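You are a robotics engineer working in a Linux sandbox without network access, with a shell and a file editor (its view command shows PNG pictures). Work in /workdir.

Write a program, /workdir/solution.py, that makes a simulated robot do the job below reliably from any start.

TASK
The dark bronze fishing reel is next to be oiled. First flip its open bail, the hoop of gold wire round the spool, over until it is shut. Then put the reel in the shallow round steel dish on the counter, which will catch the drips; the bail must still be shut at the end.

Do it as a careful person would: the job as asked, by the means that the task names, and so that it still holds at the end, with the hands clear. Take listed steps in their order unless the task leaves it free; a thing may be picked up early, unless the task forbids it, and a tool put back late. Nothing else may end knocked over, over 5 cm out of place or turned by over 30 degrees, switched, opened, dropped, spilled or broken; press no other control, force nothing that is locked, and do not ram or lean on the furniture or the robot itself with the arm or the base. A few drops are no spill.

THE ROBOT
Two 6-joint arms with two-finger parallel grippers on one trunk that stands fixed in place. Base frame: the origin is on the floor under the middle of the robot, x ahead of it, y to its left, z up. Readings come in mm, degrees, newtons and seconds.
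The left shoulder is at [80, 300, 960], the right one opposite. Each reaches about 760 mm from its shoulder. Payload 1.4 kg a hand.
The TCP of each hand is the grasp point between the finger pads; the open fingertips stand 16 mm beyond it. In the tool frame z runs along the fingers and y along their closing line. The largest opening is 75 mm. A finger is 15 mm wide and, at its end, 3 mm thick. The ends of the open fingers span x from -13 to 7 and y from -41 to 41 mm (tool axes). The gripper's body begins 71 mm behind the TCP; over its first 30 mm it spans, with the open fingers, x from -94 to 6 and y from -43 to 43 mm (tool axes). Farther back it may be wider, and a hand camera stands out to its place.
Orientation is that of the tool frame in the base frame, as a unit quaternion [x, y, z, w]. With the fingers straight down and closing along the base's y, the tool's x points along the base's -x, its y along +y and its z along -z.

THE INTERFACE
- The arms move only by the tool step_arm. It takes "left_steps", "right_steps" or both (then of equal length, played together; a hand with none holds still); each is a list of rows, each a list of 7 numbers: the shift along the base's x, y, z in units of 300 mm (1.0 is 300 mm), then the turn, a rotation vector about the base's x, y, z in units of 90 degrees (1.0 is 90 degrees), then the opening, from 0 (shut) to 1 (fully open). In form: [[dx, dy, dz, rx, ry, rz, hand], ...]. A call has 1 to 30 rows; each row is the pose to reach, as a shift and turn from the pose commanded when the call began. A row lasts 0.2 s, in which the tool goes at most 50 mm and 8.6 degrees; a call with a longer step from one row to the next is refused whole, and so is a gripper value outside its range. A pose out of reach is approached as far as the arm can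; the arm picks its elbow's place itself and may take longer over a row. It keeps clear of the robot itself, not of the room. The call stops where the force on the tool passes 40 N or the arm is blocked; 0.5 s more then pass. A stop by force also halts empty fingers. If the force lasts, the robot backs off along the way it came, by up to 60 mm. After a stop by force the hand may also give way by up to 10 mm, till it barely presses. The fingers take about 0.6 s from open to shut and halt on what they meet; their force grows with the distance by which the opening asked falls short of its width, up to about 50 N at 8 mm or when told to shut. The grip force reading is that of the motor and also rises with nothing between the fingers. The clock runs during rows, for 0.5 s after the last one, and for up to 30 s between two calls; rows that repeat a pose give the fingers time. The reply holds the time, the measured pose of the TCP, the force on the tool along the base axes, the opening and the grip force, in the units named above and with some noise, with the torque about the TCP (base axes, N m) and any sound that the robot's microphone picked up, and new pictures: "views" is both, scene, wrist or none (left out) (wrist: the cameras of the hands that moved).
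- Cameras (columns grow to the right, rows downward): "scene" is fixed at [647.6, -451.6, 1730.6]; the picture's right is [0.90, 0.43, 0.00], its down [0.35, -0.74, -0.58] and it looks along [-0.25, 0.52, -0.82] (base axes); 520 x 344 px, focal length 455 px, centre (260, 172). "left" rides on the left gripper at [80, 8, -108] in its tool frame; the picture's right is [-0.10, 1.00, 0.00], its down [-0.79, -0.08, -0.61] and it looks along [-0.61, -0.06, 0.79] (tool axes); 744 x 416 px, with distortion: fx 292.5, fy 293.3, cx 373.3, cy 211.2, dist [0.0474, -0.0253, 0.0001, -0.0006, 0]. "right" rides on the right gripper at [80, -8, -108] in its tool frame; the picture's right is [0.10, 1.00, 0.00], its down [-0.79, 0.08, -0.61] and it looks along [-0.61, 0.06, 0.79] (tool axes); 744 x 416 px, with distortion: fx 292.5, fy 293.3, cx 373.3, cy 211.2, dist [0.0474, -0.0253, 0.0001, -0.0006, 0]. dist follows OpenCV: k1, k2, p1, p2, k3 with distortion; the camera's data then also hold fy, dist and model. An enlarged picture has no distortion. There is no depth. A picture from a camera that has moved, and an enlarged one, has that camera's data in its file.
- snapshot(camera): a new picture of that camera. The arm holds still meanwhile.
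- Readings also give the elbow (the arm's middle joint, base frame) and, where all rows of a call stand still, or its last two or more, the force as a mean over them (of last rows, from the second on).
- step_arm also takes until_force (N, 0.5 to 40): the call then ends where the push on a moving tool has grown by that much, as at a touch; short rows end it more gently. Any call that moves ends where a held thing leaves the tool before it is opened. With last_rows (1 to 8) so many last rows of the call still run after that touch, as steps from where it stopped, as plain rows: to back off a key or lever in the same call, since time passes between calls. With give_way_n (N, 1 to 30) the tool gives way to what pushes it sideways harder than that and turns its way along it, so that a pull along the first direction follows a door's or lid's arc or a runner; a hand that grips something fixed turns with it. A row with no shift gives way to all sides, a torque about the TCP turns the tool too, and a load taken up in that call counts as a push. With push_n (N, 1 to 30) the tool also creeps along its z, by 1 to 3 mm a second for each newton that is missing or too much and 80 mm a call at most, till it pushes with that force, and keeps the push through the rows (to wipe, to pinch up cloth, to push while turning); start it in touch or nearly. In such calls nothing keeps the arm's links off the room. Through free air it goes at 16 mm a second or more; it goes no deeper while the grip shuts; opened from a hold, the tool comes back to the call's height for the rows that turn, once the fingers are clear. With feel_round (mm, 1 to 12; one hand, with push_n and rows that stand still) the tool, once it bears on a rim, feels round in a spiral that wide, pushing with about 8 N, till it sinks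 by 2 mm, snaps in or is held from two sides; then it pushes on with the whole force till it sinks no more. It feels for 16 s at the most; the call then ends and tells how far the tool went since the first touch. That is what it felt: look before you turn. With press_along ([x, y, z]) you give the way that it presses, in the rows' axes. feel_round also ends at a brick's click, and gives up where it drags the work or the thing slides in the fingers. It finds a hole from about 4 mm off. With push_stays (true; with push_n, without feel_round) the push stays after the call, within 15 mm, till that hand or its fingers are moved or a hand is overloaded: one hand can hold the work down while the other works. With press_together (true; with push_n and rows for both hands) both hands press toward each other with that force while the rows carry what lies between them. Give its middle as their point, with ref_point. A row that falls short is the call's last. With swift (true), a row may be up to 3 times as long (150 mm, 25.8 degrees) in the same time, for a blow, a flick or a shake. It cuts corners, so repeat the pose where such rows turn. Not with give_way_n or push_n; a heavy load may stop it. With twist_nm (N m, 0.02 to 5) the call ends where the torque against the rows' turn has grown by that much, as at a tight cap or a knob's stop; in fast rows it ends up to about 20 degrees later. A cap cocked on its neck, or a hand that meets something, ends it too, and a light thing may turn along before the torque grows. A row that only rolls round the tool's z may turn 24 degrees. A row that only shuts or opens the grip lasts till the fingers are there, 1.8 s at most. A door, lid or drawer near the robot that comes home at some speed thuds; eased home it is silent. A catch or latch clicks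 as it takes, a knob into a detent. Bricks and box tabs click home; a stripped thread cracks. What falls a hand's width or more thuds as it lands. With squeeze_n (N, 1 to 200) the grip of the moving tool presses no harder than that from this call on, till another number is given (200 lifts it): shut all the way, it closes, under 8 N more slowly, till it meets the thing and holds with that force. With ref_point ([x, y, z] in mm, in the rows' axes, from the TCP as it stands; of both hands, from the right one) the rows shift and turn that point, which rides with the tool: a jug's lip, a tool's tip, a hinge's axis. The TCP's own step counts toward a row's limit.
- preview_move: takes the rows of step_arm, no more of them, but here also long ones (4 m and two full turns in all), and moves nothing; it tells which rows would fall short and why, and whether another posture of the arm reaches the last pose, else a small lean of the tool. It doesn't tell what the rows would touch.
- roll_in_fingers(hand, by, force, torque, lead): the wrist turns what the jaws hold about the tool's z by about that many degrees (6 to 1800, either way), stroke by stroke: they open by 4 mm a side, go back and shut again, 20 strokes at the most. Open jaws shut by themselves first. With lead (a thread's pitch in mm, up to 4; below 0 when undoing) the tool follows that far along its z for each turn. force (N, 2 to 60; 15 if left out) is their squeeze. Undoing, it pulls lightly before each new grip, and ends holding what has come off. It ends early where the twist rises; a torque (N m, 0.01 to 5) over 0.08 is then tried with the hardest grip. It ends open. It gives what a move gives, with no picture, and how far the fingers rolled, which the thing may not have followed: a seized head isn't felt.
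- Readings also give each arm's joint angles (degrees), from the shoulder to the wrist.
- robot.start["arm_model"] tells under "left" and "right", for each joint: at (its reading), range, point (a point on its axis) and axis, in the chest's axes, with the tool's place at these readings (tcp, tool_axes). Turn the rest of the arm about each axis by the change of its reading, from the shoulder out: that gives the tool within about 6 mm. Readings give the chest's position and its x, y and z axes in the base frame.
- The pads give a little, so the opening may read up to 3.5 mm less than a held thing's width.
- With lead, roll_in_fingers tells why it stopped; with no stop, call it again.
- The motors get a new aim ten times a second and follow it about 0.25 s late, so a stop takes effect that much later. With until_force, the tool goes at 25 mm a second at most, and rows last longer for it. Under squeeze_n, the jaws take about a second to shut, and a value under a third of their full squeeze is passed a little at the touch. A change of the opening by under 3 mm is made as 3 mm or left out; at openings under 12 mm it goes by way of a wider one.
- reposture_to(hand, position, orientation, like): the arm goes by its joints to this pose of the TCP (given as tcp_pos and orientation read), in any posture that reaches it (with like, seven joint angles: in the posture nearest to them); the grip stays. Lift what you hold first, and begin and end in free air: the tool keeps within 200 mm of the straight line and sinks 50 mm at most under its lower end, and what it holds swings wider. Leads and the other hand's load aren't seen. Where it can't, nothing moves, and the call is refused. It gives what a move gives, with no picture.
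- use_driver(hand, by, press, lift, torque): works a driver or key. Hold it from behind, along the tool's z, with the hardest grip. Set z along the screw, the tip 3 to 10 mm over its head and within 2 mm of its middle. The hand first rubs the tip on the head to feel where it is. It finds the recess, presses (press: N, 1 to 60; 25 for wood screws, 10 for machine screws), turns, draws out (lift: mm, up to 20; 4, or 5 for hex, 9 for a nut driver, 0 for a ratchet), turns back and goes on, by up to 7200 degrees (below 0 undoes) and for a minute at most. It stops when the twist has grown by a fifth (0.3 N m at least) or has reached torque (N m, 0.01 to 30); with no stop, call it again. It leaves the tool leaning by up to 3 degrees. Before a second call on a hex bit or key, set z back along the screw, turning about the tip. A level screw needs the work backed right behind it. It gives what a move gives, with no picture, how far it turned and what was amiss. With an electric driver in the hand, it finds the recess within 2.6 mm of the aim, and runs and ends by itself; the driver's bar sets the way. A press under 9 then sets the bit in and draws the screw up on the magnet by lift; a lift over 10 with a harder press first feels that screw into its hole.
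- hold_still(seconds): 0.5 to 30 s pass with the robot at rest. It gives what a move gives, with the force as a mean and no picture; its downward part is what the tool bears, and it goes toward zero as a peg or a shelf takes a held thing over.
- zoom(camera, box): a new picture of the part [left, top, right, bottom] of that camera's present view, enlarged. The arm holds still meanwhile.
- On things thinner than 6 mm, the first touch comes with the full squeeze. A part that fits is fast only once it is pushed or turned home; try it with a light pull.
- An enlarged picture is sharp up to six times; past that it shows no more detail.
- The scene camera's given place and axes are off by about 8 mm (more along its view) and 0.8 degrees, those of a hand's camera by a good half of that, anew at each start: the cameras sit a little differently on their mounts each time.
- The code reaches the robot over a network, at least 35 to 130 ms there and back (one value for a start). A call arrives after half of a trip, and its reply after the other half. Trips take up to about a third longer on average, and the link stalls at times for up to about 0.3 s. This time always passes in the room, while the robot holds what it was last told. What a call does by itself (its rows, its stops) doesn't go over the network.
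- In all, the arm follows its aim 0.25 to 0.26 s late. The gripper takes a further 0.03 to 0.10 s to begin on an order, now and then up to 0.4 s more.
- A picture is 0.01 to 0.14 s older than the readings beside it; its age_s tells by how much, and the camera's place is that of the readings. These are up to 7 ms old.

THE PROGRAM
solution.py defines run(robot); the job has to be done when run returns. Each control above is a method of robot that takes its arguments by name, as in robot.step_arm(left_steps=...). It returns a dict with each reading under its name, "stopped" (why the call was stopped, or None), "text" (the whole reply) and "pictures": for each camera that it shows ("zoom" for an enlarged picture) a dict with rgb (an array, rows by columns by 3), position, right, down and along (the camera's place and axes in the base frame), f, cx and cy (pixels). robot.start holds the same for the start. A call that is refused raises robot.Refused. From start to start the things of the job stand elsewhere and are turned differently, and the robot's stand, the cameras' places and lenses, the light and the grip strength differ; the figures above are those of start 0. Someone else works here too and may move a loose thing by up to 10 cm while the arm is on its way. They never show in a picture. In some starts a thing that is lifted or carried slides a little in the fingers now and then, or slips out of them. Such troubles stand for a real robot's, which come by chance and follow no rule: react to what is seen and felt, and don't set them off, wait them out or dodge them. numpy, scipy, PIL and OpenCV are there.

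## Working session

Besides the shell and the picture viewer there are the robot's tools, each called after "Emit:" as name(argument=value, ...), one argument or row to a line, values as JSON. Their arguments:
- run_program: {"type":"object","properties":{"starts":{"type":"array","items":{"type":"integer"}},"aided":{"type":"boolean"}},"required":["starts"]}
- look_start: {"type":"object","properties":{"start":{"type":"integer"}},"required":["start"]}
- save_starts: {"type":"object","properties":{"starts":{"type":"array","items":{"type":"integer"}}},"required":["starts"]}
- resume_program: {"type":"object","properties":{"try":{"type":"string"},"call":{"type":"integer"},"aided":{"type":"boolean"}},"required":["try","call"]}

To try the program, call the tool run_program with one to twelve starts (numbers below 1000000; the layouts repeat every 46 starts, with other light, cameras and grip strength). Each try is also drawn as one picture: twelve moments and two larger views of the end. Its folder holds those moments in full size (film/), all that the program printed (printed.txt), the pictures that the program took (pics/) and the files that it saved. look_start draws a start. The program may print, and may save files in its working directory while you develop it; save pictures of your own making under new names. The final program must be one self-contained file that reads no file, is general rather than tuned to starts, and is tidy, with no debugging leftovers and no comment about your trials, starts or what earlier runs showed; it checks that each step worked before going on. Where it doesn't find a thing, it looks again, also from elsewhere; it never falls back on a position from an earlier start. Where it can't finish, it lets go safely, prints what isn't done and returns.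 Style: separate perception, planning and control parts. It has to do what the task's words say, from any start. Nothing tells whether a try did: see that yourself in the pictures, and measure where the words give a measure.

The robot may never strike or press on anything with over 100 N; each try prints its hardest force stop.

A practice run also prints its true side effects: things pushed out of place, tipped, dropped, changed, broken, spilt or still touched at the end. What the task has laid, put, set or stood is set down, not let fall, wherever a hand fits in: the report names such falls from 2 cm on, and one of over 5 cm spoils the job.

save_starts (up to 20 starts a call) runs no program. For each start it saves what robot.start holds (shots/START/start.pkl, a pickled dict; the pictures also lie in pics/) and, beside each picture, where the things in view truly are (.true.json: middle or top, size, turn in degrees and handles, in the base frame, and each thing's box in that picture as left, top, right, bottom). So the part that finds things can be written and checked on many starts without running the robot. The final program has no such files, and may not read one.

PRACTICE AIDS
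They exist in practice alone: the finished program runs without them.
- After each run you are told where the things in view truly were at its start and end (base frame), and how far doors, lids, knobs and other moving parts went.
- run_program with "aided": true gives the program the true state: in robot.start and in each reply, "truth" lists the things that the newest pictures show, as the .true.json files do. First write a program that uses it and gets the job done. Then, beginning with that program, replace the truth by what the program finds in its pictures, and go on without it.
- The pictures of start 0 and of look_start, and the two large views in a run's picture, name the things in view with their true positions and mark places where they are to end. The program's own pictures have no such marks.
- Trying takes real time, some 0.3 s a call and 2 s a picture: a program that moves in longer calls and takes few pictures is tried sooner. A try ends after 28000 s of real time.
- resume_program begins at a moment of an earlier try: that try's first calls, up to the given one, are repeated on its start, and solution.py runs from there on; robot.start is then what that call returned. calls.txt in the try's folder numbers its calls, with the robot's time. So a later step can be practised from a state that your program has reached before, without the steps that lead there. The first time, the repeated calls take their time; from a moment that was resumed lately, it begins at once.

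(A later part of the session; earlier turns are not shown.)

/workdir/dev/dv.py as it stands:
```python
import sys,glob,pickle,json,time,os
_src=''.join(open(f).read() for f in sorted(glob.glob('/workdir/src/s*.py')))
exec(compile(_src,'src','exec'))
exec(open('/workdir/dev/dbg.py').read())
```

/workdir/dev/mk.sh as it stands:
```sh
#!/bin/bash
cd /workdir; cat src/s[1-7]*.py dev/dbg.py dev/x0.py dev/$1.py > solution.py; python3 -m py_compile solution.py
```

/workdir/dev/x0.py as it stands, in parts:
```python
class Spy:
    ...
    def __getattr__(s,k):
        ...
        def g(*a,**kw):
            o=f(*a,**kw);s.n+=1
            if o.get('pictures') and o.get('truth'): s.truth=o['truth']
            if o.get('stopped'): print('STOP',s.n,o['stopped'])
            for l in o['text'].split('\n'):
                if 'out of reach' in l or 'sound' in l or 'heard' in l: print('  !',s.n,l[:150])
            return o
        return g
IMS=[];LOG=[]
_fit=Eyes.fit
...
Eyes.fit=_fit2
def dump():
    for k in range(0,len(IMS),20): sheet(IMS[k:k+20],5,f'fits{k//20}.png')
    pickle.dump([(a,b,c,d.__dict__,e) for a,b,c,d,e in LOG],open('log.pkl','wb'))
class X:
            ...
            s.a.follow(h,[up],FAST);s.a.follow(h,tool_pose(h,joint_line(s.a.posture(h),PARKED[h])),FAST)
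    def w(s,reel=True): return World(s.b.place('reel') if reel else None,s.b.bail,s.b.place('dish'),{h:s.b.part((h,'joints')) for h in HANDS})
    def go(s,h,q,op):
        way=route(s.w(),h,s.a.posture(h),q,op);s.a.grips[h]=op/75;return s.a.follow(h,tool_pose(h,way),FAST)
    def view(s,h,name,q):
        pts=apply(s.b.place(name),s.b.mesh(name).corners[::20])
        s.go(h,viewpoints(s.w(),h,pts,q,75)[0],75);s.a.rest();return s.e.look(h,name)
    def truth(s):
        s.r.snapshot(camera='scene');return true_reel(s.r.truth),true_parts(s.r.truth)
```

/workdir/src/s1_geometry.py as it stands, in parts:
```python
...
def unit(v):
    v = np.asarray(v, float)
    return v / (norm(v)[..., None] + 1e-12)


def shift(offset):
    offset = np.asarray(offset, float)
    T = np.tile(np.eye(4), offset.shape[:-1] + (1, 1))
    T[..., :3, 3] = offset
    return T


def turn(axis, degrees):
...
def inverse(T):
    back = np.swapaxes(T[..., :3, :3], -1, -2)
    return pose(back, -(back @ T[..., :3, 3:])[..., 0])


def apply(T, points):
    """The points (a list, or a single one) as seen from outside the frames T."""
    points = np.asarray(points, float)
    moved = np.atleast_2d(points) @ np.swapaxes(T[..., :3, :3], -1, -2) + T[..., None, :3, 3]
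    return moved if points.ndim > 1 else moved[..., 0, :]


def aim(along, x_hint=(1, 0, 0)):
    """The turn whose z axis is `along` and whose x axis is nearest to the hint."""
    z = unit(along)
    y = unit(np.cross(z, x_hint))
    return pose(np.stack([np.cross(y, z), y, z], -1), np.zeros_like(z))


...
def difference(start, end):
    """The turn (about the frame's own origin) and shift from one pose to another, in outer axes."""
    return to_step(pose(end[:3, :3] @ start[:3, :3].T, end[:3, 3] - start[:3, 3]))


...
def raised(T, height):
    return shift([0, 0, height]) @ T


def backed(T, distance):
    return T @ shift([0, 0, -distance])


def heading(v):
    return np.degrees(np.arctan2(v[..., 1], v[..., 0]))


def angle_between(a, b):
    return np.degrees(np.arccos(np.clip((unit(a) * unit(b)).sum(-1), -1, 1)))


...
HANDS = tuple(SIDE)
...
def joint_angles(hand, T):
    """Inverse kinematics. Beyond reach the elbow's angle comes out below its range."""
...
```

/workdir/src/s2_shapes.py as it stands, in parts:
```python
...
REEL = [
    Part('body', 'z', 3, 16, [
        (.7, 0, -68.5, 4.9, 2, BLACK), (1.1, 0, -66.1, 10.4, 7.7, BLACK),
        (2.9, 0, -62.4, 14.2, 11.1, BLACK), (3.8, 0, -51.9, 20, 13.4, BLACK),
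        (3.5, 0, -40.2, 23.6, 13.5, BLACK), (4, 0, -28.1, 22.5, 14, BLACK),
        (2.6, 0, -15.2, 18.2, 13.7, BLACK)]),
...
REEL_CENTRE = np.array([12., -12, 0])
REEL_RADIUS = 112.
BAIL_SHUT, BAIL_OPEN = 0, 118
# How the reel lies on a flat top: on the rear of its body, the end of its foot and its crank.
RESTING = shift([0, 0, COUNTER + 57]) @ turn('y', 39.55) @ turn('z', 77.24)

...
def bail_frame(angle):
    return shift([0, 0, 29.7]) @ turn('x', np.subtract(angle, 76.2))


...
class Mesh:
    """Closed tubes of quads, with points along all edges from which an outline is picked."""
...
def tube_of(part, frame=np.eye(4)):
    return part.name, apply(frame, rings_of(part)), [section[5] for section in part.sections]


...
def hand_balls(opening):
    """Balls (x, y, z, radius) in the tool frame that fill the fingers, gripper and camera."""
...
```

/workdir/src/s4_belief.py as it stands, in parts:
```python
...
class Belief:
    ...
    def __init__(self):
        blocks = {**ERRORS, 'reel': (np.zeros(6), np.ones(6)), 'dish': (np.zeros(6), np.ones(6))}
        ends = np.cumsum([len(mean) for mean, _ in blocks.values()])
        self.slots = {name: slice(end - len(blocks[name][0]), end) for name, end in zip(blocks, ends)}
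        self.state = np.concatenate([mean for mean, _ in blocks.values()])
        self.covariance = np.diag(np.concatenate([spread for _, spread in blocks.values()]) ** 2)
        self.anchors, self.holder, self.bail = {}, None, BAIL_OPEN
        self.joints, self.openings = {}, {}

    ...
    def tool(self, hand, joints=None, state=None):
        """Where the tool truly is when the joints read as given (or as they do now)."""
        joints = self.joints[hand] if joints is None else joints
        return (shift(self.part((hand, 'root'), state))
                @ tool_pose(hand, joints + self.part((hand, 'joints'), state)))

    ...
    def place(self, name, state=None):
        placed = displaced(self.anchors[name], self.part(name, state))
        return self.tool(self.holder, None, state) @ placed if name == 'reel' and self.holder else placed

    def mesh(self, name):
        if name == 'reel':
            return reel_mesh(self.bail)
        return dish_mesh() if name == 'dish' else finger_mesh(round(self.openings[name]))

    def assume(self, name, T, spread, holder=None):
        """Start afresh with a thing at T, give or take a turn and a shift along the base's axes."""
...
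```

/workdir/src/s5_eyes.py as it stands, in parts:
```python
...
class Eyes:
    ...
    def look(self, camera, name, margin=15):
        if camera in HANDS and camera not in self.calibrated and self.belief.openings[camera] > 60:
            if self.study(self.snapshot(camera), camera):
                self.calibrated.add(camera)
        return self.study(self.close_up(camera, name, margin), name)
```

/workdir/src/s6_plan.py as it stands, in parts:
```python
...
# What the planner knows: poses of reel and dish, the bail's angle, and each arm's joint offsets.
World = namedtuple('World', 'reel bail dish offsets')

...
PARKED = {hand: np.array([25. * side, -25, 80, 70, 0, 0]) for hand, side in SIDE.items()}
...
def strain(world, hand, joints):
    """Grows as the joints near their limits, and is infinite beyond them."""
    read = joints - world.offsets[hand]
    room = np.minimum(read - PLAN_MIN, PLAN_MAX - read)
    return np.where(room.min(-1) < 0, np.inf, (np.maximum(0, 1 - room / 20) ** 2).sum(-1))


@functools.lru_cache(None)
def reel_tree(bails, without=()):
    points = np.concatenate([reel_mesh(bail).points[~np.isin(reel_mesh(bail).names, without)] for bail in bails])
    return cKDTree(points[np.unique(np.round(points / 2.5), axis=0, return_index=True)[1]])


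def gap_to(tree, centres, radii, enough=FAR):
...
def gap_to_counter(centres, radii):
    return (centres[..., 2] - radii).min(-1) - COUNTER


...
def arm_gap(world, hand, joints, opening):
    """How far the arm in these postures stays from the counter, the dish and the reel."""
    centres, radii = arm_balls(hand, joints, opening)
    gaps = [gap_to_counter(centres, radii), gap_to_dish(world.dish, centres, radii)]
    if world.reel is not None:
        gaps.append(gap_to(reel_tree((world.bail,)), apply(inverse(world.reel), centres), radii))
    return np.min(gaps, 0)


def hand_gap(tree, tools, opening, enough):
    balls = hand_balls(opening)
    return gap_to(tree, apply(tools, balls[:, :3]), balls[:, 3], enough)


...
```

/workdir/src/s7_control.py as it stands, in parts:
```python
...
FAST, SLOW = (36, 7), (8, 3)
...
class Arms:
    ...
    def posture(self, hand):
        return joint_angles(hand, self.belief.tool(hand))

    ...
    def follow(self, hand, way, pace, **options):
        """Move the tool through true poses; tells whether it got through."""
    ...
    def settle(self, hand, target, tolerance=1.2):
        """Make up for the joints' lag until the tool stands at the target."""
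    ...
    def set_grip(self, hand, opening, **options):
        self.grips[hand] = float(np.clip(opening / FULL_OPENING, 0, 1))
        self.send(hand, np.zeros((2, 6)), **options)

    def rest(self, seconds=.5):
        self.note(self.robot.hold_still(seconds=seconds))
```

View /workdir/runs/011_start12/fits0.png

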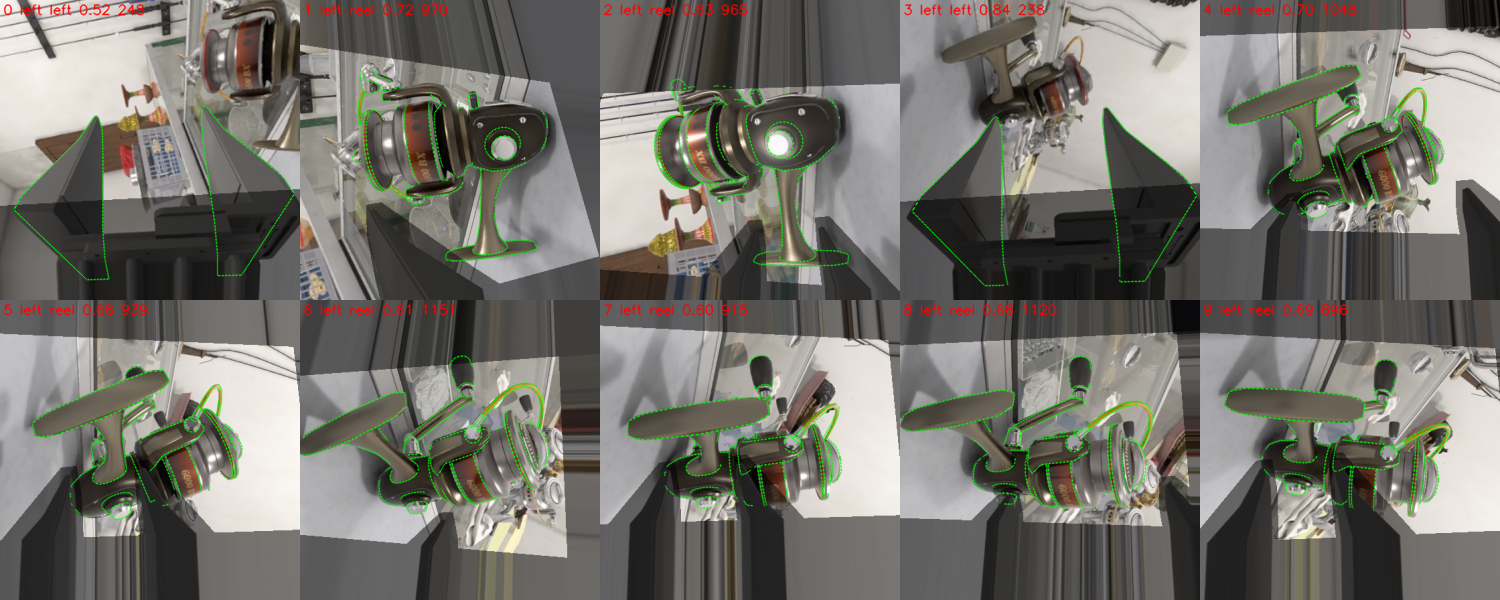

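View /workdir/runs/011_start12/film.png

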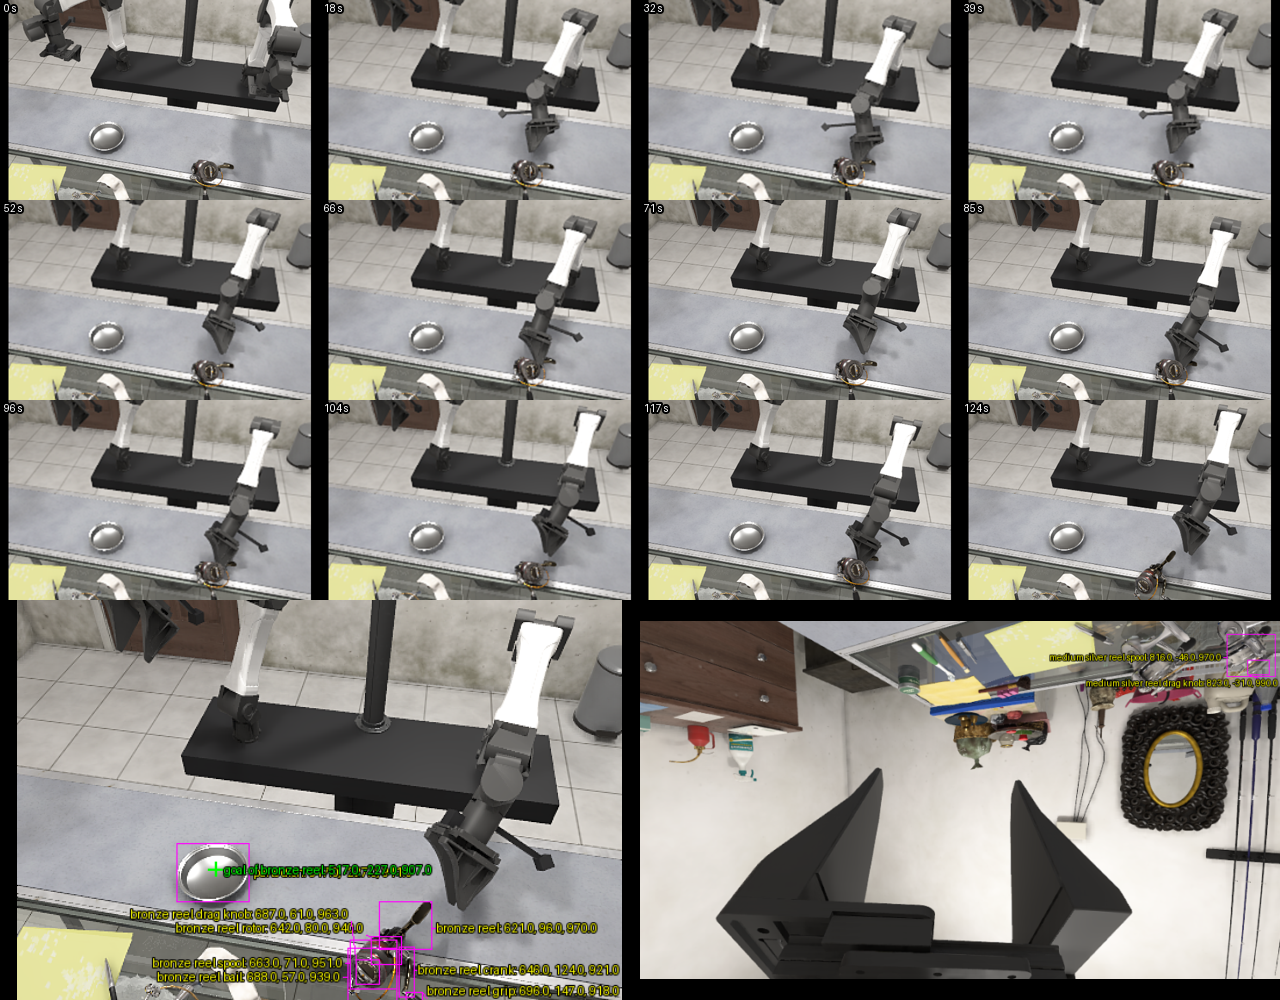

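```bash
cd /workdir; python3 - <<'E'
import re
def sub(f,a,b):
    s=open(f).read();assert a in s,(f,a);open(f,'w').write(s.replace(a,b))
sub('src/s2_shapes.py','''@functools.lru_cache(None)
def reel_mesh(bail):
    tubes = [tube_of(part, bail_frame(bail)) if part.name in ('bail', 'wire') else tube_of(part)
             for part in REEL]
    return Mesh(tubes, REEL_CENTRE, REEL_RADIUS)
''','''@functools.lru_cache(64)
def reel_mesh(bail, rotor=0):
    hoop = turn('z', -rotor) @ bail_frame(bail)
    frames = {'rotor': turn('z', -rotor), 'bail': hoop, 'wire': hoop,
              'crank': shift(CRANK_HUB) @ turn('y', -rotor / GEAR_RATIO) @ shift(-CRANK_HUB)}
    return Mesh([tube_of(part, frames.get(part.name, np.eye(4))) for part in REEL], REEL_CENTRE, REEL_RADIUS)
''')
sub('src/s2_shapes.py','BAIL_SHUT, BAIL_OPEN = 0, 118\n','BAIL_SHUT, BAIL_OPEN = 0, 118\nCRANK_HUB, GEAR_RATIO = np.array([5.6, 0, -36.6]), 5.2\n')
sub('src/s4_belief.py',"self.anchors, self.holder, self.bail = {}, None, BAIL_OPEN","self.anchors, self.holder, self.bail, self.rotor = {}, None, BAIL_OPEN, 0")
sub('src/s4_belief.py',"reel_mesh(self.bail)","reel_mesh(self.bail, self.rotor)")
sub('src/s6_plan.py',"'reel bail dish offsets'","'reel bail rotor dish offsets'")
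sub('src/s6_plan.py','''@functools.lru_cache(None)
def reel_tree(bails, without=()):
    points = np.concatenate([reel_mesh(bail).points[~np.isin(reel_mesh(bail).names, without)] for bail in bails])
''','''@functools.lru_cache(64)
def reel_tree(bail, rotor=0, without=()):
    mesh = reel_mesh(bail, rotor)
    points = mesh.points[~np.isin(mesh.names, without)]
''')
sub('src/s6_plan.py',"reel_tree((world.bail,))","reel_tree(world.bail, world.rotor)")
sub('dev/x0.py',"s.b.bail,s.b.place","s.b.bail,s.b.rotor,s.b.place")
open('src/s6_plan.py','a').write('''

def in_cone(random, count, half_angle):
    """Random turns whose z axes lie within a cone round z."""
    tilt = np.degrees(np.arccos(random.uniform(np.cos(np.radians(half_angle)), 1, count)))
    return turn('z', random.uniform(0, 360, count)) @ turn('y', tilt) @ turn('z', random.uniform(0, 360, count))


@functools.lru_cache(None)
def all_sweeps():
    """Ways for the shut fingertips to lift the wire past its dead point, in the rotor's frame.

    Gives the tool poses of each, from under the open wire to the end of the stroke, and a cost.
    """
    count, random = 7000, np.random.default_rng(0)
    wire = np.array(next(part.sections for part in REEL if part.name == 'wire'))[::-1]
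    x = random.uniform(-34, 36, count)
    touch = np.stack([x, 0 * x, np.interp(x, wire[:-2, 0], wire[:-2, 2])], -1)
    inward = -unit(touch * [1.3, 0, 1])
    angles = np.linspace(BAIL_OPEN + np.degrees(17 / touch[:, 2]), 52, 5).T
    rolled = 90 + random.uniform(0, 1, (count, 1)) * (angles - 90)
    tools = bail_frame(rolled) @ (aim(inward) @ in_cone(random, count, 55))[:, None]
    tools[..., :3, 3] = (bail_frame(angles) @ shift(touch)[:, None])[..., :3, 3]
    tools = tools @ shift([2, 0, -8])
    slant = angle_between(tools[..., :3, 2], (bail_frame(angles)[..., :3, :3] @ inward[:, None, :, None])[..., 0])
    slant = slant[:, 1:].max(1)
    keep = np.flatnonzero((slant < 55) & (tools[:, 0, :3, 2] @ RESTING[2, :3] < -.1))
    checks = [(reel_tree(BAIL_OPEN), 0, 0), (reel_tree(BAIL_OPEN), 0, 20), (reel_tree(BAIL_SHUT), 4, 20),
              (reel_tree(60), 1, 0), (reel_tree(50), 2, 0), (reel_tree(30), 3, 0), (reel_tree(25), 4, 0),
              (reel_tree(BAIL_SHUT), 4, 0)]
    gaps = np.full(count, 10.)
    for tree, stage, back in checks:
        gaps[keep] = np.minimum(gaps[keep], hand_gap(tree, backed(tools[keep, stage], back), 0, 10))
        keep = keep[gaps[keep] > 4]
    cost = (slant / 45) ** 2 + (x / 35) ** 2 + (10 - gaps) / 4
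    return tools[keep], cost[keep]
''')
E
cat > dev/t2.py <<'E'
exec(open('/workdir/dev/dv.py').read())
t0=time.time();S,c=all_sweeps();print(len(S),time.time()-t0)
B=hand_balls(0);W=RESTING@S;g=gap_to_counter(apply(W,B[:,:3]),B[:,3]).min(1);k=g>10;z=-W[k,0,:3,2]
az=heading(z);el=np.degrees(np.arcsin(z[:,2]))
print(k.sum());print(np.histogram2d(el,az,[np.arange(0,91,15),np.arange(-120,121,20)])[0].astype(int))
for lo in range(-120,120,20):
    m=(az>lo)&(az<lo+20);print(lo,c[k][m].min().round(2) if m.any() else None,end='; ')
print()
def table(fn,alongs,op,bail,leans):
    tree=reel_tree(bail);B=hand_balls(op)
    for ar in range(0,360,15):
        s=''
        for fl in (0,1):
            for le in leans:
                G=fn(np.array(alongs),ar,le,fl)
                g=np.min([hand_gap(tree,backed(G,d),op,10) for d in (0,15,30,50)]+[hand_gap(reel_tree(bail,0,('spool',)),G,56,10)],0);c=gap_to_counter(apply(RESTING@G,B[:,:3]),B[:,3])
                ok=(g>3.5)&(c>5)
                if ok.any():
                    z=-(RESTING@G[0])[:3,2];s+=f' {le}{"f" if fl else ""}:{min(np.array(alongs)[ok])}({heading(z):.0f}/{np.degrees(np.arcsin(z[2])):.0f})'
        if s: print(ar,s)
for b in (0,118): print('lip',b);table(spool_grasp,[25,49],75,b,range(-90,1,22))
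E
python3 dev/t2.py
```

```text
1480 4.631227970123291
1134
[[  0   7  19  27  36  35  38  24  16   4   3   0]
 [  4  23  52  73  97  99 113  71  37  12   0   0]
 [  0  11  35  49  60  88  60  30   4   0   0   0]
 [  0   0   0   4   2   1   0   0   0   0   0   0]
 [  0   0   0   0   0   0   0   0   0   0   0   0]
 [  0   0   0   0   0   0   0   0   0   0   0   0]]
-120 2.82; -100 1.59; -80 0.66; -60 0.44; -40 0.2; -20 0.26; 0 0.35; 20 0.57; 40 1.23; 60 2.19; 80 2.92; 100 None; 
lip 0
0  -90:49(0/50) -68:49(29/41) -90f:49(0/50) -68f:49(29/41) -46f:49(50/27) -24f:49(65/11)
15  -90:49(0/50) -68:49(33/46) -90f:49(0/50) -68f:49(33/46) -46f:49(58/35) -24f:49(76/20)
30  -90:49(0/50) -68:49(35/52) -90f:49(0/50) -68f:49(35/52) -46f:49(66/43) -24f:49(87/29)
45  -90f:49(0/50) -68f:49(36/57)
120  -68f:49(-19/71) -46f:49(-105/78)
135  -90:49(0/50) -68:49(-30/66) -90f:49(0/50) -68f:49(-30/66) -46f:49(-89/68) -24f:49(-125/54)
150  -90:49(0/50) -68:49(-35/61) -90f:49(0/50) -68f:49(-35/61) -46f:49(-80/59) -24f:49(-108/45)
165  -90:49(0/50) -68:49(-36/56) -90f:49(0/50) -68f:49(-36/56) -46f:49(-71/50) -24f:49(-95/36)
180  -90:49(0/50) -68:49(-35/50) -90f:49(0/50) -68f:49(-35/50) -46f:49(-63/41) -24f:49(-83/26)
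195  -90:49(-0/50) -68:49(-32/45) -90f:49(-0/50) -68f:49(-32/45) -46f:49(-55/33) -24f:49(-73/17)
210  -90:49(0/50) -68:49(-28/40) -90f:49(0/50) -68f:49(-28/40) -46f:49(-47/25) -24f:49(-62/8)
225  -90:49(0/50) -68:49(-23/36)
300  -46:49(12/8) -68f:49(7/29)
315  -90:49(0/50) -68:49(13/31) -46:49(22/10) -90f:49(0/50) -68f:49(13/31) -46f:49(22/10)
330  -90:49(0/50) -68:49(19/34) -46:49(32/15) -90f:49(0/50) -68f:49(19/34) -46f:49(32/15)
345  -90:49(0/50) -68:49(25/37) -90f:49(0/50) -68f:49(25/37) -46f:49(41/20)
lip 118
165  -2:25(-111/19)
345  -46:25(41/20)
```

```bash
cd /workdir; cat >> dev/x0.py <<'E'
    def park_other(s,h):
        o=[k for k in HANDS if k!=h][0]
        if abs(s.a.posture(o)-PARKED[o]).max()>15: s.go(o,PARKED[o],75)
    def flip(s):
        b,a,e=s.b,s.a,s.e;S,c=all_sweeps();w=s.w();R=w.reel@turn('z',-w.rotor);best=[]
        for h in HANDS:
            W=R@S;W=np.concatenate([backed(W[:,:1],50),W,backed(W[:,-1:],50)],1);q=joint_angles(h,W);cc=c+strain(w,h,q).max(1)
            B=hand_balls(0);cc[gap_to_counter(apply(W,B[:,:3]),B[:,3]).min(1)<10]=np.inf
            best.append((cc.min(),h,cc.argmin()))
        cost,h,i=min(best)
        if not np.isfinite(cost): print('no flip');return False
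        P=lambda:b.place('reel')@turn('z',-b.rotor)@S[i]
        s.view(h,'reel',joint_angles(h,backed(P()[0],50)));s.go(h,joint_angles(h,backed(P()[0],50)),75);a.settle(h,backed(P()[0],50));a.rest();e.look(h,'reel')
        a.set_grip(h,0);W=P();a.follow(h,W[:1],SLOW);a.settle(h,W[0]);a.follow(h,W[1:],SLOW);a.follow(h,[backed(W[-1],50)],SLOW)
        Q,p=s.truth();print('flip',h,round(cost,2),p,difference(w.reel,Q) if Q is not None else None);b.bail=0;return True
E
cat > dev/x1.py <<'E'
def run(robot):
  try:
    x=X(robot);b,a,e=x.b,x.a,x.e
    if not x.flip(): return
    S,P=stem_grasp,spool_grasp;n=0
    for fn,args in [(P,(48,0,-90,0)),(P,(48,180,-90,1)),(P,(48,180,-46,1)),(P,(48,150,-46,1)),(P,(48,135,-24,1)),(P,(48,165,-24,1)),(P,(48,15,-46,1)),(P,(48,30,-90,0)),(P,(48,330,-90,0)),(P,(48,0,-68,0)),(P,(48,180,-68,0)),(P,(48,180,-68,1)),(P,(12,150,0,0)),(P,(12,140,-20,0))]:
        Q=b.place('reel');w=x.w();G=fn(*args);op=30 if fn is S else 75
        c={h:strain(w,h,joint_angles(h,np.array([Q@G,backed(Q@G,60),raised(Q@G,40)]))).sum() for h in HANDS};h=min(c,key=c.get)
        if not np.isfinite(c[h]) or arm_gap(w,h,joint_angles(h,Q@G),op)<2: continue
        x.park_other(h)
        ok=x.view(h,'reel',joint_angles(h,backed(Q@G,60)))
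        x.go(h,joint_angles(h,backed(b.place('reel')@G,60)),op);a.settle(h,backed(b.place('reel')@G,60));a.rest();e.look(h,'reel')
        Q=b.place('reel');T=Q@G;a.follow(h,[T],SLOW);a.settle(h,T);Q0,p=x.truth()
        if Q0 is None: Q0=Q
        a.set_grip(h,0);a.rest();G0=inverse(b.tool(h))@Q0;f0=np.array(a.reply[h+'_force']);b.assume('reel',Q,(4,4,4,2,2,2),h)
        a.follow(h,[raised(T,45)],SLOW);a.rest(1);Q2,p=x.truth();held=e.look(h,'reel')
        if Q2 is None: Q2=b.tool(h)@G0
        print(args,h,ok,b.openings[h],'in tool',difference(G0,inverse(b.tool(h))@Q2),p.get('ro'),p.get('gr'),'seen',held,difference(Q2,b.place('reel')))
        T=raised(Q,2)@inverse(b.place('reel'))@b.tool(h);a.follow(h,[raised(T,8)],SLOW);a.settle(h,raised(T,8));a.follow(h,[T],SLOW)
        a.set_grip(h,op);a.follow(h,[backed(T,60)],SLOW);Q5,p=x.truth();b.rotor=round(p.get('ro',b.rotor))
        if Q5 is not None: print('   down',difference(Q,Q5))
        b.assume('reel',Q if Q5 is None else Q5,(.6,.6,5,4,4,1))
        n+=1
        if n>4: break
  finally: dump()
E
dev/mk.sh x1
```

```text
(no output)
```

Emit:
run_program(
  starts=[30,28],
  aided=true,
)

```text
start 30: the program ran to its end; ended at 180 s after 149 calls; force stops 0; side effects: none; picture: runs/012_start30/film.png
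truly, at the start (base frame, mm): bronze reel bail middle [513.0, 180.0, 987.0], turned to 118.0 degrees (shut 0.0, open 118.0); bronze reel middle [561.0, 125.0, 949.0], turned -4.0 degrees; parts dish middle [535.0, -68.0, 911.0], turned -173.0 degrees; bronze reel grip middle [473.0, 169.0, 917.0], turned to 1.9 degrees (shut 0.0, open 360.0); bronze reel crank middle [528.0, 166.0, 917.0], turned to -0.3 degrees (shut 0.0, open 360.0); bronze reel spool middle [535.0, 159.0, 980.0], turned -4.0 degrees; bronze reel rotor middle [551.0, 163.0, 960.0], turned to -1.7 degrees (shut 0.0, open 360.0); bronze reel drag knob middle [517.0, 155.0, 1002.0], turned -4.0 degrees
truly, at the end (base frame, mm): bronze reel bail middle [594.0, 161.0, 1000.0], turned to -0.0 degrees (shut 0.0, open 118.0); bronze reel middle [607.0, 107.0, 949.0], turned -5.0 degrees; parts dish middle [535.0, -68.0, 911.0], turned -173.0 degrees; bronze reel drag knob middle [563.0, 138.0, 1002.0], turned -5.0 degrees; bronze reel spool middle [582.0, 142.0, 980.0], turned -5.0 degrees; bronze reel rotor middle [598.0, 145.0, 960.0], turned to -1.1 degrees (shut 0.0, open 360.0); bronze reel grip middle [520.0, 153.0, 917.0], turned to 36.0 degrees (shut 0.0, open 360.0); bronze reel crank middle [575.0, 148.0, 917.0], turned to -0.2 degrees (shut 0.0, open 360.0); small silver reel middle [894.0, 264.0, 938.0], turned -103.0 degrees; crumpled tissue middle [865.0, -72.0, 912.0], its own corners [[886.0, -1.0, 911.0], [931.0, -21.0, 914.0], [839.0, -138.0, 900.0], [819.0, -144.0, 910.0]], 20% lying open; torn tissue scrap middle [932.0, 121.0, 906.0], its own corners [[904.0, 108.0, 902.0], [939.0, 95.0, 900.0], [948.0, 126.0, 902.0], [929.0, 148.0, 900.0]], 64% lying open
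truly, parts that move: bronze reel bail turns from 0 (shut) to 118 (open) degrees: 118 at the start, -0 to 118 on the way, -0 at the end; bronze reel grip turns from 0 (shut) to 360 (open) degrees: 1.9 at the start, 1.9 to 36 on the way, 36 at the end; bronze reel crank turns from 0 (shut) to 360 (open) degrees: -0.3 at the start, -0.7 to -0 on the way, -0.2 at the end; bronze reel rotor turns from 0 (shut) to 360 (open) degrees: -1.7 at the start, -3.5 to -0.2 on the way, -1.1 at the end; bronze reel anti-reverse switch turns from -22 (shut) to 22 (open) degrees: -22 at the start, -22 to -22 on the way, -22 at the end; medium silver reel rotor turns from 0 (shut) to 360 (open) degrees: -0 at the start, -0 to -0 on the way, -0 at the end
flip right 0.75 {'ba': -0.0, 'ro': -3.3, 'gr': 2.3, 'cr': -0.6} [-0.4  0.  -0.4  0.   0.   0. ]
(48, 0, -90, 0) left True 57.5 in tool [ 0.8  0.  -0.   1.2  0.3  1.3] -3.5 2.3 seen True [0.5 0.2 0.1 0.5 0.7 0.8]
   down [-0.6 -0.4  0.7  6.8 -3.1 -0.2]
(48, 180, -90, 1) left True 57.5 in tool [ 0.5  0.1  0.  -0.1 -0.3  1.1] -2.2 10.4 seen True [ 0.3  0.  -0.4  1.1  1.7  0.7]
   down [-0.5  0.   0.2 11.3 -3.2 -0.5]
(48, 180, -46, 1) left True 57.5 in tool [ 0.1 -0.8 -0.3 -0.  -1.5  0.1] -1.3 11.7 seen True [ 0.3 -0.  -1.   2.6  0.4 -0. ]
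   down [ 0.1 -0.2  4.6 14.9 -5.2 -0.1]
(48, 150, -46, 1) left True 57.2 in tool [ 0.5 -3.9 -0.3 -2.1 -0.3  2.7] -0.4 27.3 seen True [-0.5 -0.  -1.4  0.1 -1.1  0.1]
   down [ 0.  -0.2 -6.6  5.3 -8.   0.3]
(48, 30, -90, 0) left True 57.0 in tool [ 0.5 -0.7 -0.  -0.7 -2.5 -0.6] -0.4 28.8 seen True [ 0.6 -0.5 -0.9  0.8  1.1  0.8]
   down [-0.6  0.1  2.8  7.5 -0.8 -0.1]

start 28: the program ran to its end; ended at 179 s after 157 calls; force stops 0; side effects: none; picture: runs/012_start28/film.png
truly, at the start (base frame, mm): bronze reel bail middle [418.0, 10.0, 987.0], turned to 118.0 degrees (shut 0.0, open 118.0); bronze reel middle [489.0, -6.0, 949.0], turned 32.0 degrees; parts dish middle [506.0, -229.0, 911.0], turned -18.0 degrees; bronze reel anti-reverse switch middle [456.0, 51.0, 944.0], turned to -22.0 degrees (shut -22.0, open 22.0); bronze reel rotor middle [459.0, 19.0, 960.0], turned to -1.7 degrees (shut 0.0, open 360.0); bronze reel spool middle [448.0, 7.0, 980.0], turned 32.0 degrees; bronze reel drag knob middle [435.0, -7.0, 1002.0], turned 32.0 degrees; bronze reel crank middle [438.0, 8.0, 917.0], turned to -0.3 degrees (shut 0.0, open 360.0); bronze reel grip middle [392.0, -21.0, 917.0], turned to 1.9 degrees (shut 0.0, open 360.0)
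truly, at the end (base frame, mm): bronze reel bail middle [491.0, 35.0, 1002.0], turned to -0.0 degrees (shut 0.0, open 118.0); bronze reel middle [524.0, -3.0, 949.0], turned 24.0 degrees; parts dish middle [506.0, -229.0, 911.0], turned -18.0 degrees; bronze reel drag knob middle [471.0, 3.0, 1002.0], turned 24.0 degrees; bronze reel spool middle [485.0, 15.0, 980.0], turned 24.0 degrees; bronze reel rotor middle [497.0, 26.0, 960.0], turned to 10.4 degrees (shut 0.0, open 360.0); bronze reel anti-reverse switch middle [500.0, 58.0, 944.0], turned to -22.0 degrees (shut -22.0, open 22.0); bronze reel crank middle [475.0, 18.0, 917.0], turned to 2.0 degrees (shut 0.0, open 360.0); bronze reel grip middle [425.0, -3.0, 917.0], turned to 13.5 degrees (shut 0.0, open 360.0); crumpled tissue middle [715.0, -72.0, 912.0], its own corners [[736.0, -1.0, 911.0], [781.0, -21.0, 914.0], [689.0, -138.0, 900.0], [669.0, -144.0, 910.0]], 20% lying open; medium silver reel middle [780.0, 1.0, 943.0], turned -129.0 degrees; torn tissue scrap middle [782.0, 121.0, 906.0], its own corners [[754.0, 108.0, 902.0], [789.0, 95.0, 900.0], [798.0, 126.0, 902.0], [779.0, 148.0, 900.0]], 64% lying open; medium silver reel spool middle [816.0, 4.0, 970.0], turned -129.0 degrees; medium silver reel drag knob middle [823.0, 19.0, 990.0], turned -129.0 degrees; medium silver reel rotor middle [811.0, -9.0, 953.0], turned to -0.0 degrees (shut 0.0, open 360.0); medium silver reel bail middle [838.0, -8.0, 979.0], turned to -0.0 degrees (shut 0.0, open 118.0)
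truly, parts that move: bronze reel bail turns from 0 (shut) to 118 (open) degrees: 118 at the start, -0 to 118 on the way, -0 at the end; bronze reel anti-reverse switch turns from -22 (shut) to 22 (open) degrees: -22 at the start, -22 to -22 on the way, -22 at the end; bronze reel rotor turns from 0 (shut) to 360 (open) degrees: -1.7 at the start, -3.5 to 12.3 on the way, 10.4 at the end; bronze reel crank turns from 0 (shut) to 360 (open) degrees: -0.3 at the start, -0.7 to 2.4 on the way, 2 at the end; bronze reel grip turns from 0 (shut) to 360 (open) degrees: 1.9 at the start, 0.3 to 13.5 on the way, 13.5 at the end; large silver reel bail turns from 0 (shut) to 118 (open) degrees: -0 at the start, -0 to -0 on the way, -0 at the end; medium silver reel rotor turns from 0 (shut) to 360 (open) degrees: -0 at the start, -0 to -0 on the way, -0 at the end; small silver reel rotor turns from 0 (shut) to 360 (open) degrees: -0 at the start, -0 to -0 on the way, -0 at the end
flip right 0.46 {'ba': -0.0, 'ro': -3.3, 'gr': 3.1, 'cr': -0.6, 'an': -22.0, 'la': -0.0, 'me': -0.0} [0. 0. 0. 1. 1. 0.]
(48, 0, -90, 0) right True 56.8 in tool [ 0.2  0.6 -1.4 -0.7 -0.9 -0.3] -3.4 10.3 seen True [ 0.3  0.2  0.4 -1.3 -1.3  0.2]
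   down [-0.1 -0.2 -1.5 12.7  6.5  0.5]
(48, 180, -90, 1) right True 57.2 in tool [ 0.2  0.2  0.  -0.4 -0.5 -0.4] -3.2 10.6 seen True [ 0.4  0.  -0.1 -1.3 -0.2 -0.3]
   down [-0.6 -0.2  2.9  6.5  2.7  0. ]
(48, 180, -46, 1) left True 57.6 in tool [ 0.4 -3.1 -0.7 -0.1  0.1  0.4] -3.5 9.8 seen True [-0.9 -0.2  1.7 -4.6  1.8 -0.4]
   down [ 0.8 -0.2 -1.6 14.9  2.2 -0.2]
(48, 150, -46, 1) left True 57.2 in tool [  2.3 -13.2  -1.   -6.8  -1.9   4.9] -3.4 9.6 seen True [-0.1 -0.5  1.6 -2.4  2.4 -0.5]
   down [  0.1  -0.  -11.1   9.9 -10.8   0.7]
(48, 135, -24, 1) left True 55.6 in tool [-1.5 -1.6  0.3  1.4 -4.9 -2.7] 8.7 0.3 seen True [-0.7  0.8  0.4  0.2  0.6 -2. ]
   down [ 0.1 -0.4  0.   4.5 -1.1  0.8]
```

```bash
cd /workdir; python3 - <<'E'
def sub(f,a,b):
    s=open(f).read();assert a in s,(f,a);open(f,'w').write(s.replace(a,b))
sub('dev/x0.py',"o=f(*a,**kw);s.n+=1\n","o=f(*a,**kw);s.n+=1;CALLS.append((k,kw,{a:b for a,b in o.items() if a!='pictures'}))\n")
sub('dev/x0.py',"IMS=[];LOG=[]","IMS=[];LOG=[];CALLS=[]")
sub('dev/x0.py',"def dump():\n","def dump():\n    pickle.dump(CALLS,open('calls.pkl','wb'))\n")
sub('dev/x0.py',"s.n=0\n","s.n=0;CALLS.append(('start',{},{a:b for a,b in r.start.items() if a!='pictures'}))\n")
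sub('dev/x1.py',"a.follow(h,[T],SLOW)\n        a.set_grip(h,op);a.follow(h,[backed(T,60)],SLOW);","d0=difference(raised(T,8),b.tool(h));a.follow(h,[T],SLOW);d1=difference(T,b.tool(h));Qa,_=x.truth()\n        a.set_grip(h,op);Qb,_=x.truth();print('   ',d0,d1,difference(Q,Qa),difference(Q,Qb),difference(T,b.tool(h)));a.follow(h,[backed(T,60)],SLOW);")
sub('dev/x1.py',"n>4","n>2")
E
dev/mk.sh x1
```

```text
(no output)
```

Emit:
run_program(
  starts=[28],
  aided=true,
)

```text
start 28: the program ran to its end; ended at 127 s after 108 calls; force stops 0; side effects: none; picture: runs/013_start28/film.png
truly, at the start (base frame, mm): bronze reel bail middle [418.0, 10.0, 987.0], turned to 118.0 degrees (shut 0.0, open 118.0); bronze reel middle [489.0, -6.0, 949.0], turned 32.0 degrees; parts dish middle [506.0, -229.0, 911.0], turned -18.0 degrees; bronze reel anti-reverse switch middle [456.0, 51.0, 944.0], turned to -22.0 degrees (shut -22.0, open 22.0); bronze reel rotor middle [459.0, 19.0, 960.0], turned to -1.7 degrees (shut 0.0, open 360.0); bronze reel spool middle [448.0, 7.0, 980.0], turned 32.0 degrees; bronze reel drag knob middle [435.0, -7.0, 1002.0], turned 32.0 degrees; bronze reel crank middle [438.0, 8.0, 917.0], turned to -0.3 degrees (shut 0.0, open 360.0); bronze reel grip middle [392.0, -21.0, 917.0], turned to 1.9 degrees (shut 0.0, open 360.0)
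truly, at the end (base frame, mm): bronze reel bail middle [453.0, 23.0, 1000.0], turned to -0.0 degrees (shut 0.0, open 118.0); bronze reel middle [497.0, -10.0, 949.0], turned 35.0 degrees; parts dish middle [506.0, -229.0, 911.0], turned -18.0 degrees; bronze reel drag knob middle [443.0, -14.0, 1002.0], turned 35.0 degrees; bronze reel spool middle [455.0, 0.0, 980.0], turned 35.0 degrees; bronze reel rotor middle [465.0, 13.0, 960.0], turned to 1.0 degrees (shut 0.0, open 360.0); bronze reel anti-reverse switch middle [461.0, 45.0, 944.0], turned to -22.0 degrees (shut -22.0, open 22.0); bronze reel grip middle [400.0, -30.0, 917.0], turned to 12.6 degrees (shut 0.0, open 360.0); bronze reel crank middle [445.0, 1.0, 917.0], turned to 0.2 degrees (shut 0.0, open 360.0); crumpled tissue middle [715.0, -72.0, 912.0], its own corners [[736.0, -1.0, 911.0], [781.0, -21.0, 914.0], [689.0, -138.0, 900.0], [669.0, -144.0, 910.0]], 20% lying open; medium silver reel middle [780.0, 1.0, 943.0], turned -129.0 degrees; medium silver reel rotor middle [811.0, -9.0, 953.0], turned to -0.0 degrees (shut 0.0, open 360.0); medium silver reel spool middle [816.0, 4.0, 970.0], turned -129.0 degrees; torn tissue scrap middle [782.0, 121.0, 906.0], its own corners [[754.0, 108.0, 902.0], [789.0, 95.0, 900.0], [798.0, 126.0, 902.0], [779.0, 148.0, 900.0]], 64% lying open; large silver reel bail middle [798.0, -140.0, 996.0], turned to -0.0 degrees (shut 0.0, open 118.0); medium silver reel drag knob middle [823.0, 19.0, 990.0], turned -129.0 degrees
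truly, parts that move: bronze reel bail turns from 0 (shut) to 118 (open) degrees: 118 at the start, -0 to 118 on the way, -0 at the end; bronze reel anti-reverse switch turns from -22 (shut) to 22 (open) degrees: -22 at the start, -22 to -22 on the way, -22 at the end; bronze reel rotor turns from 0 (shut) to 360 (open) degrees: -1.7 at the start, -3.5 to 1.1 on the way, 1 at the end; bronze reel crank turns from 0 (shut) to 360 (open) degrees: -0.3 at the start, -0.7 to 0.2 on the way, 0.2 at the end; bronze reel grip turns from 0 (shut) to 360 (open) degrees: 1.9 at the start, 1.9 to 12.6 on the way, 12.6 at the end; large silver reel bail turns from 0 (shut) to 118 (open) degrees: -0 at the start, -0 to -0 on the way, -0 at the end; medium silver reel rotor turns from 0 (shut) to 360 (open) degrees: -0 at the start, -0 to -0 on the way, -0 at the end
flip right 0.46 {'ba': -0.0, 'ro': -3.3, 'gr': 3.5, 'cr': -0.6, 'an': -22.0, 'la': -0.0, 'me': -0.0} [0.4 0.1 0.3 1.  1.  0. ]
(48, 0, -90, 0) right True 56.8 in tool [ 0.5  0.  -0.8  1.4 -0.3  0.7] -3.5 3.5 seen True [ 0.3  0.1  0.4 -1.5 -2.1 -0.2]
    [ 0.2 -0.1 -0.   0.3  0.5 -0.1] [ 0.2 -0.1 -0.  -0.6 -0.3  0.7] [-0.5 -0.2 -0.7  0.7  1.6  1.5] [ 0.3 -0.1 -0.7  4.7  4.6  0.5] [ 2.1 -1.5  0.5  3.3  4.6 10.4]
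   down [ 0.   0.   1.4 10.7  5.6  0.5]
(48, 180, -90, 1) right True 57.2 in tool [ 0.1 -0.5 -0.3  0.5 -0.1  0.2] -3.5 4.0 seen True [ 0.8  0.4 -0.2 -1.3 -2.   0. ]
    [ 0.2  0.   0.  -0.   0.8 -0.8] [ 0.2  0.1 -0.1 -0.3 -0.4  1.7] [-0.6  0.   0.5  0.4  2.8  2.1] [-4.6  5.5  1.2  1.4  3.8  4.1] [ 2.1 -3.3  0.3  5.6  4.8 18.2]
   down [-0.4 -0.2  2.5 -6.6 -7.2  0.1]
(48, 180, -46, 1) left True 57.6 in tool [ 0.7 -2.7 -0.1 -0.1  0.2  0.7] -0.7 4.6 seen True [-1.   0.2  2.4 -5.6  3.7 -0.6]
    [-0.2 -0.   0.1  1.   0.2  1.4] [-0.3 -0.2  0.   0.2 -1.2  3.7] [ 0.6 -0.4 -2.3  6.4 -4.9  5.9] [ 0.8 -0.5 -1.8  8.4 -5.9 -0.1] [-0.4 -1.5  0.3  3.7 -2.1  7.3]
   down [ 0.8 -0.5 -1.8  9.4 -3.9 -0.1]
```

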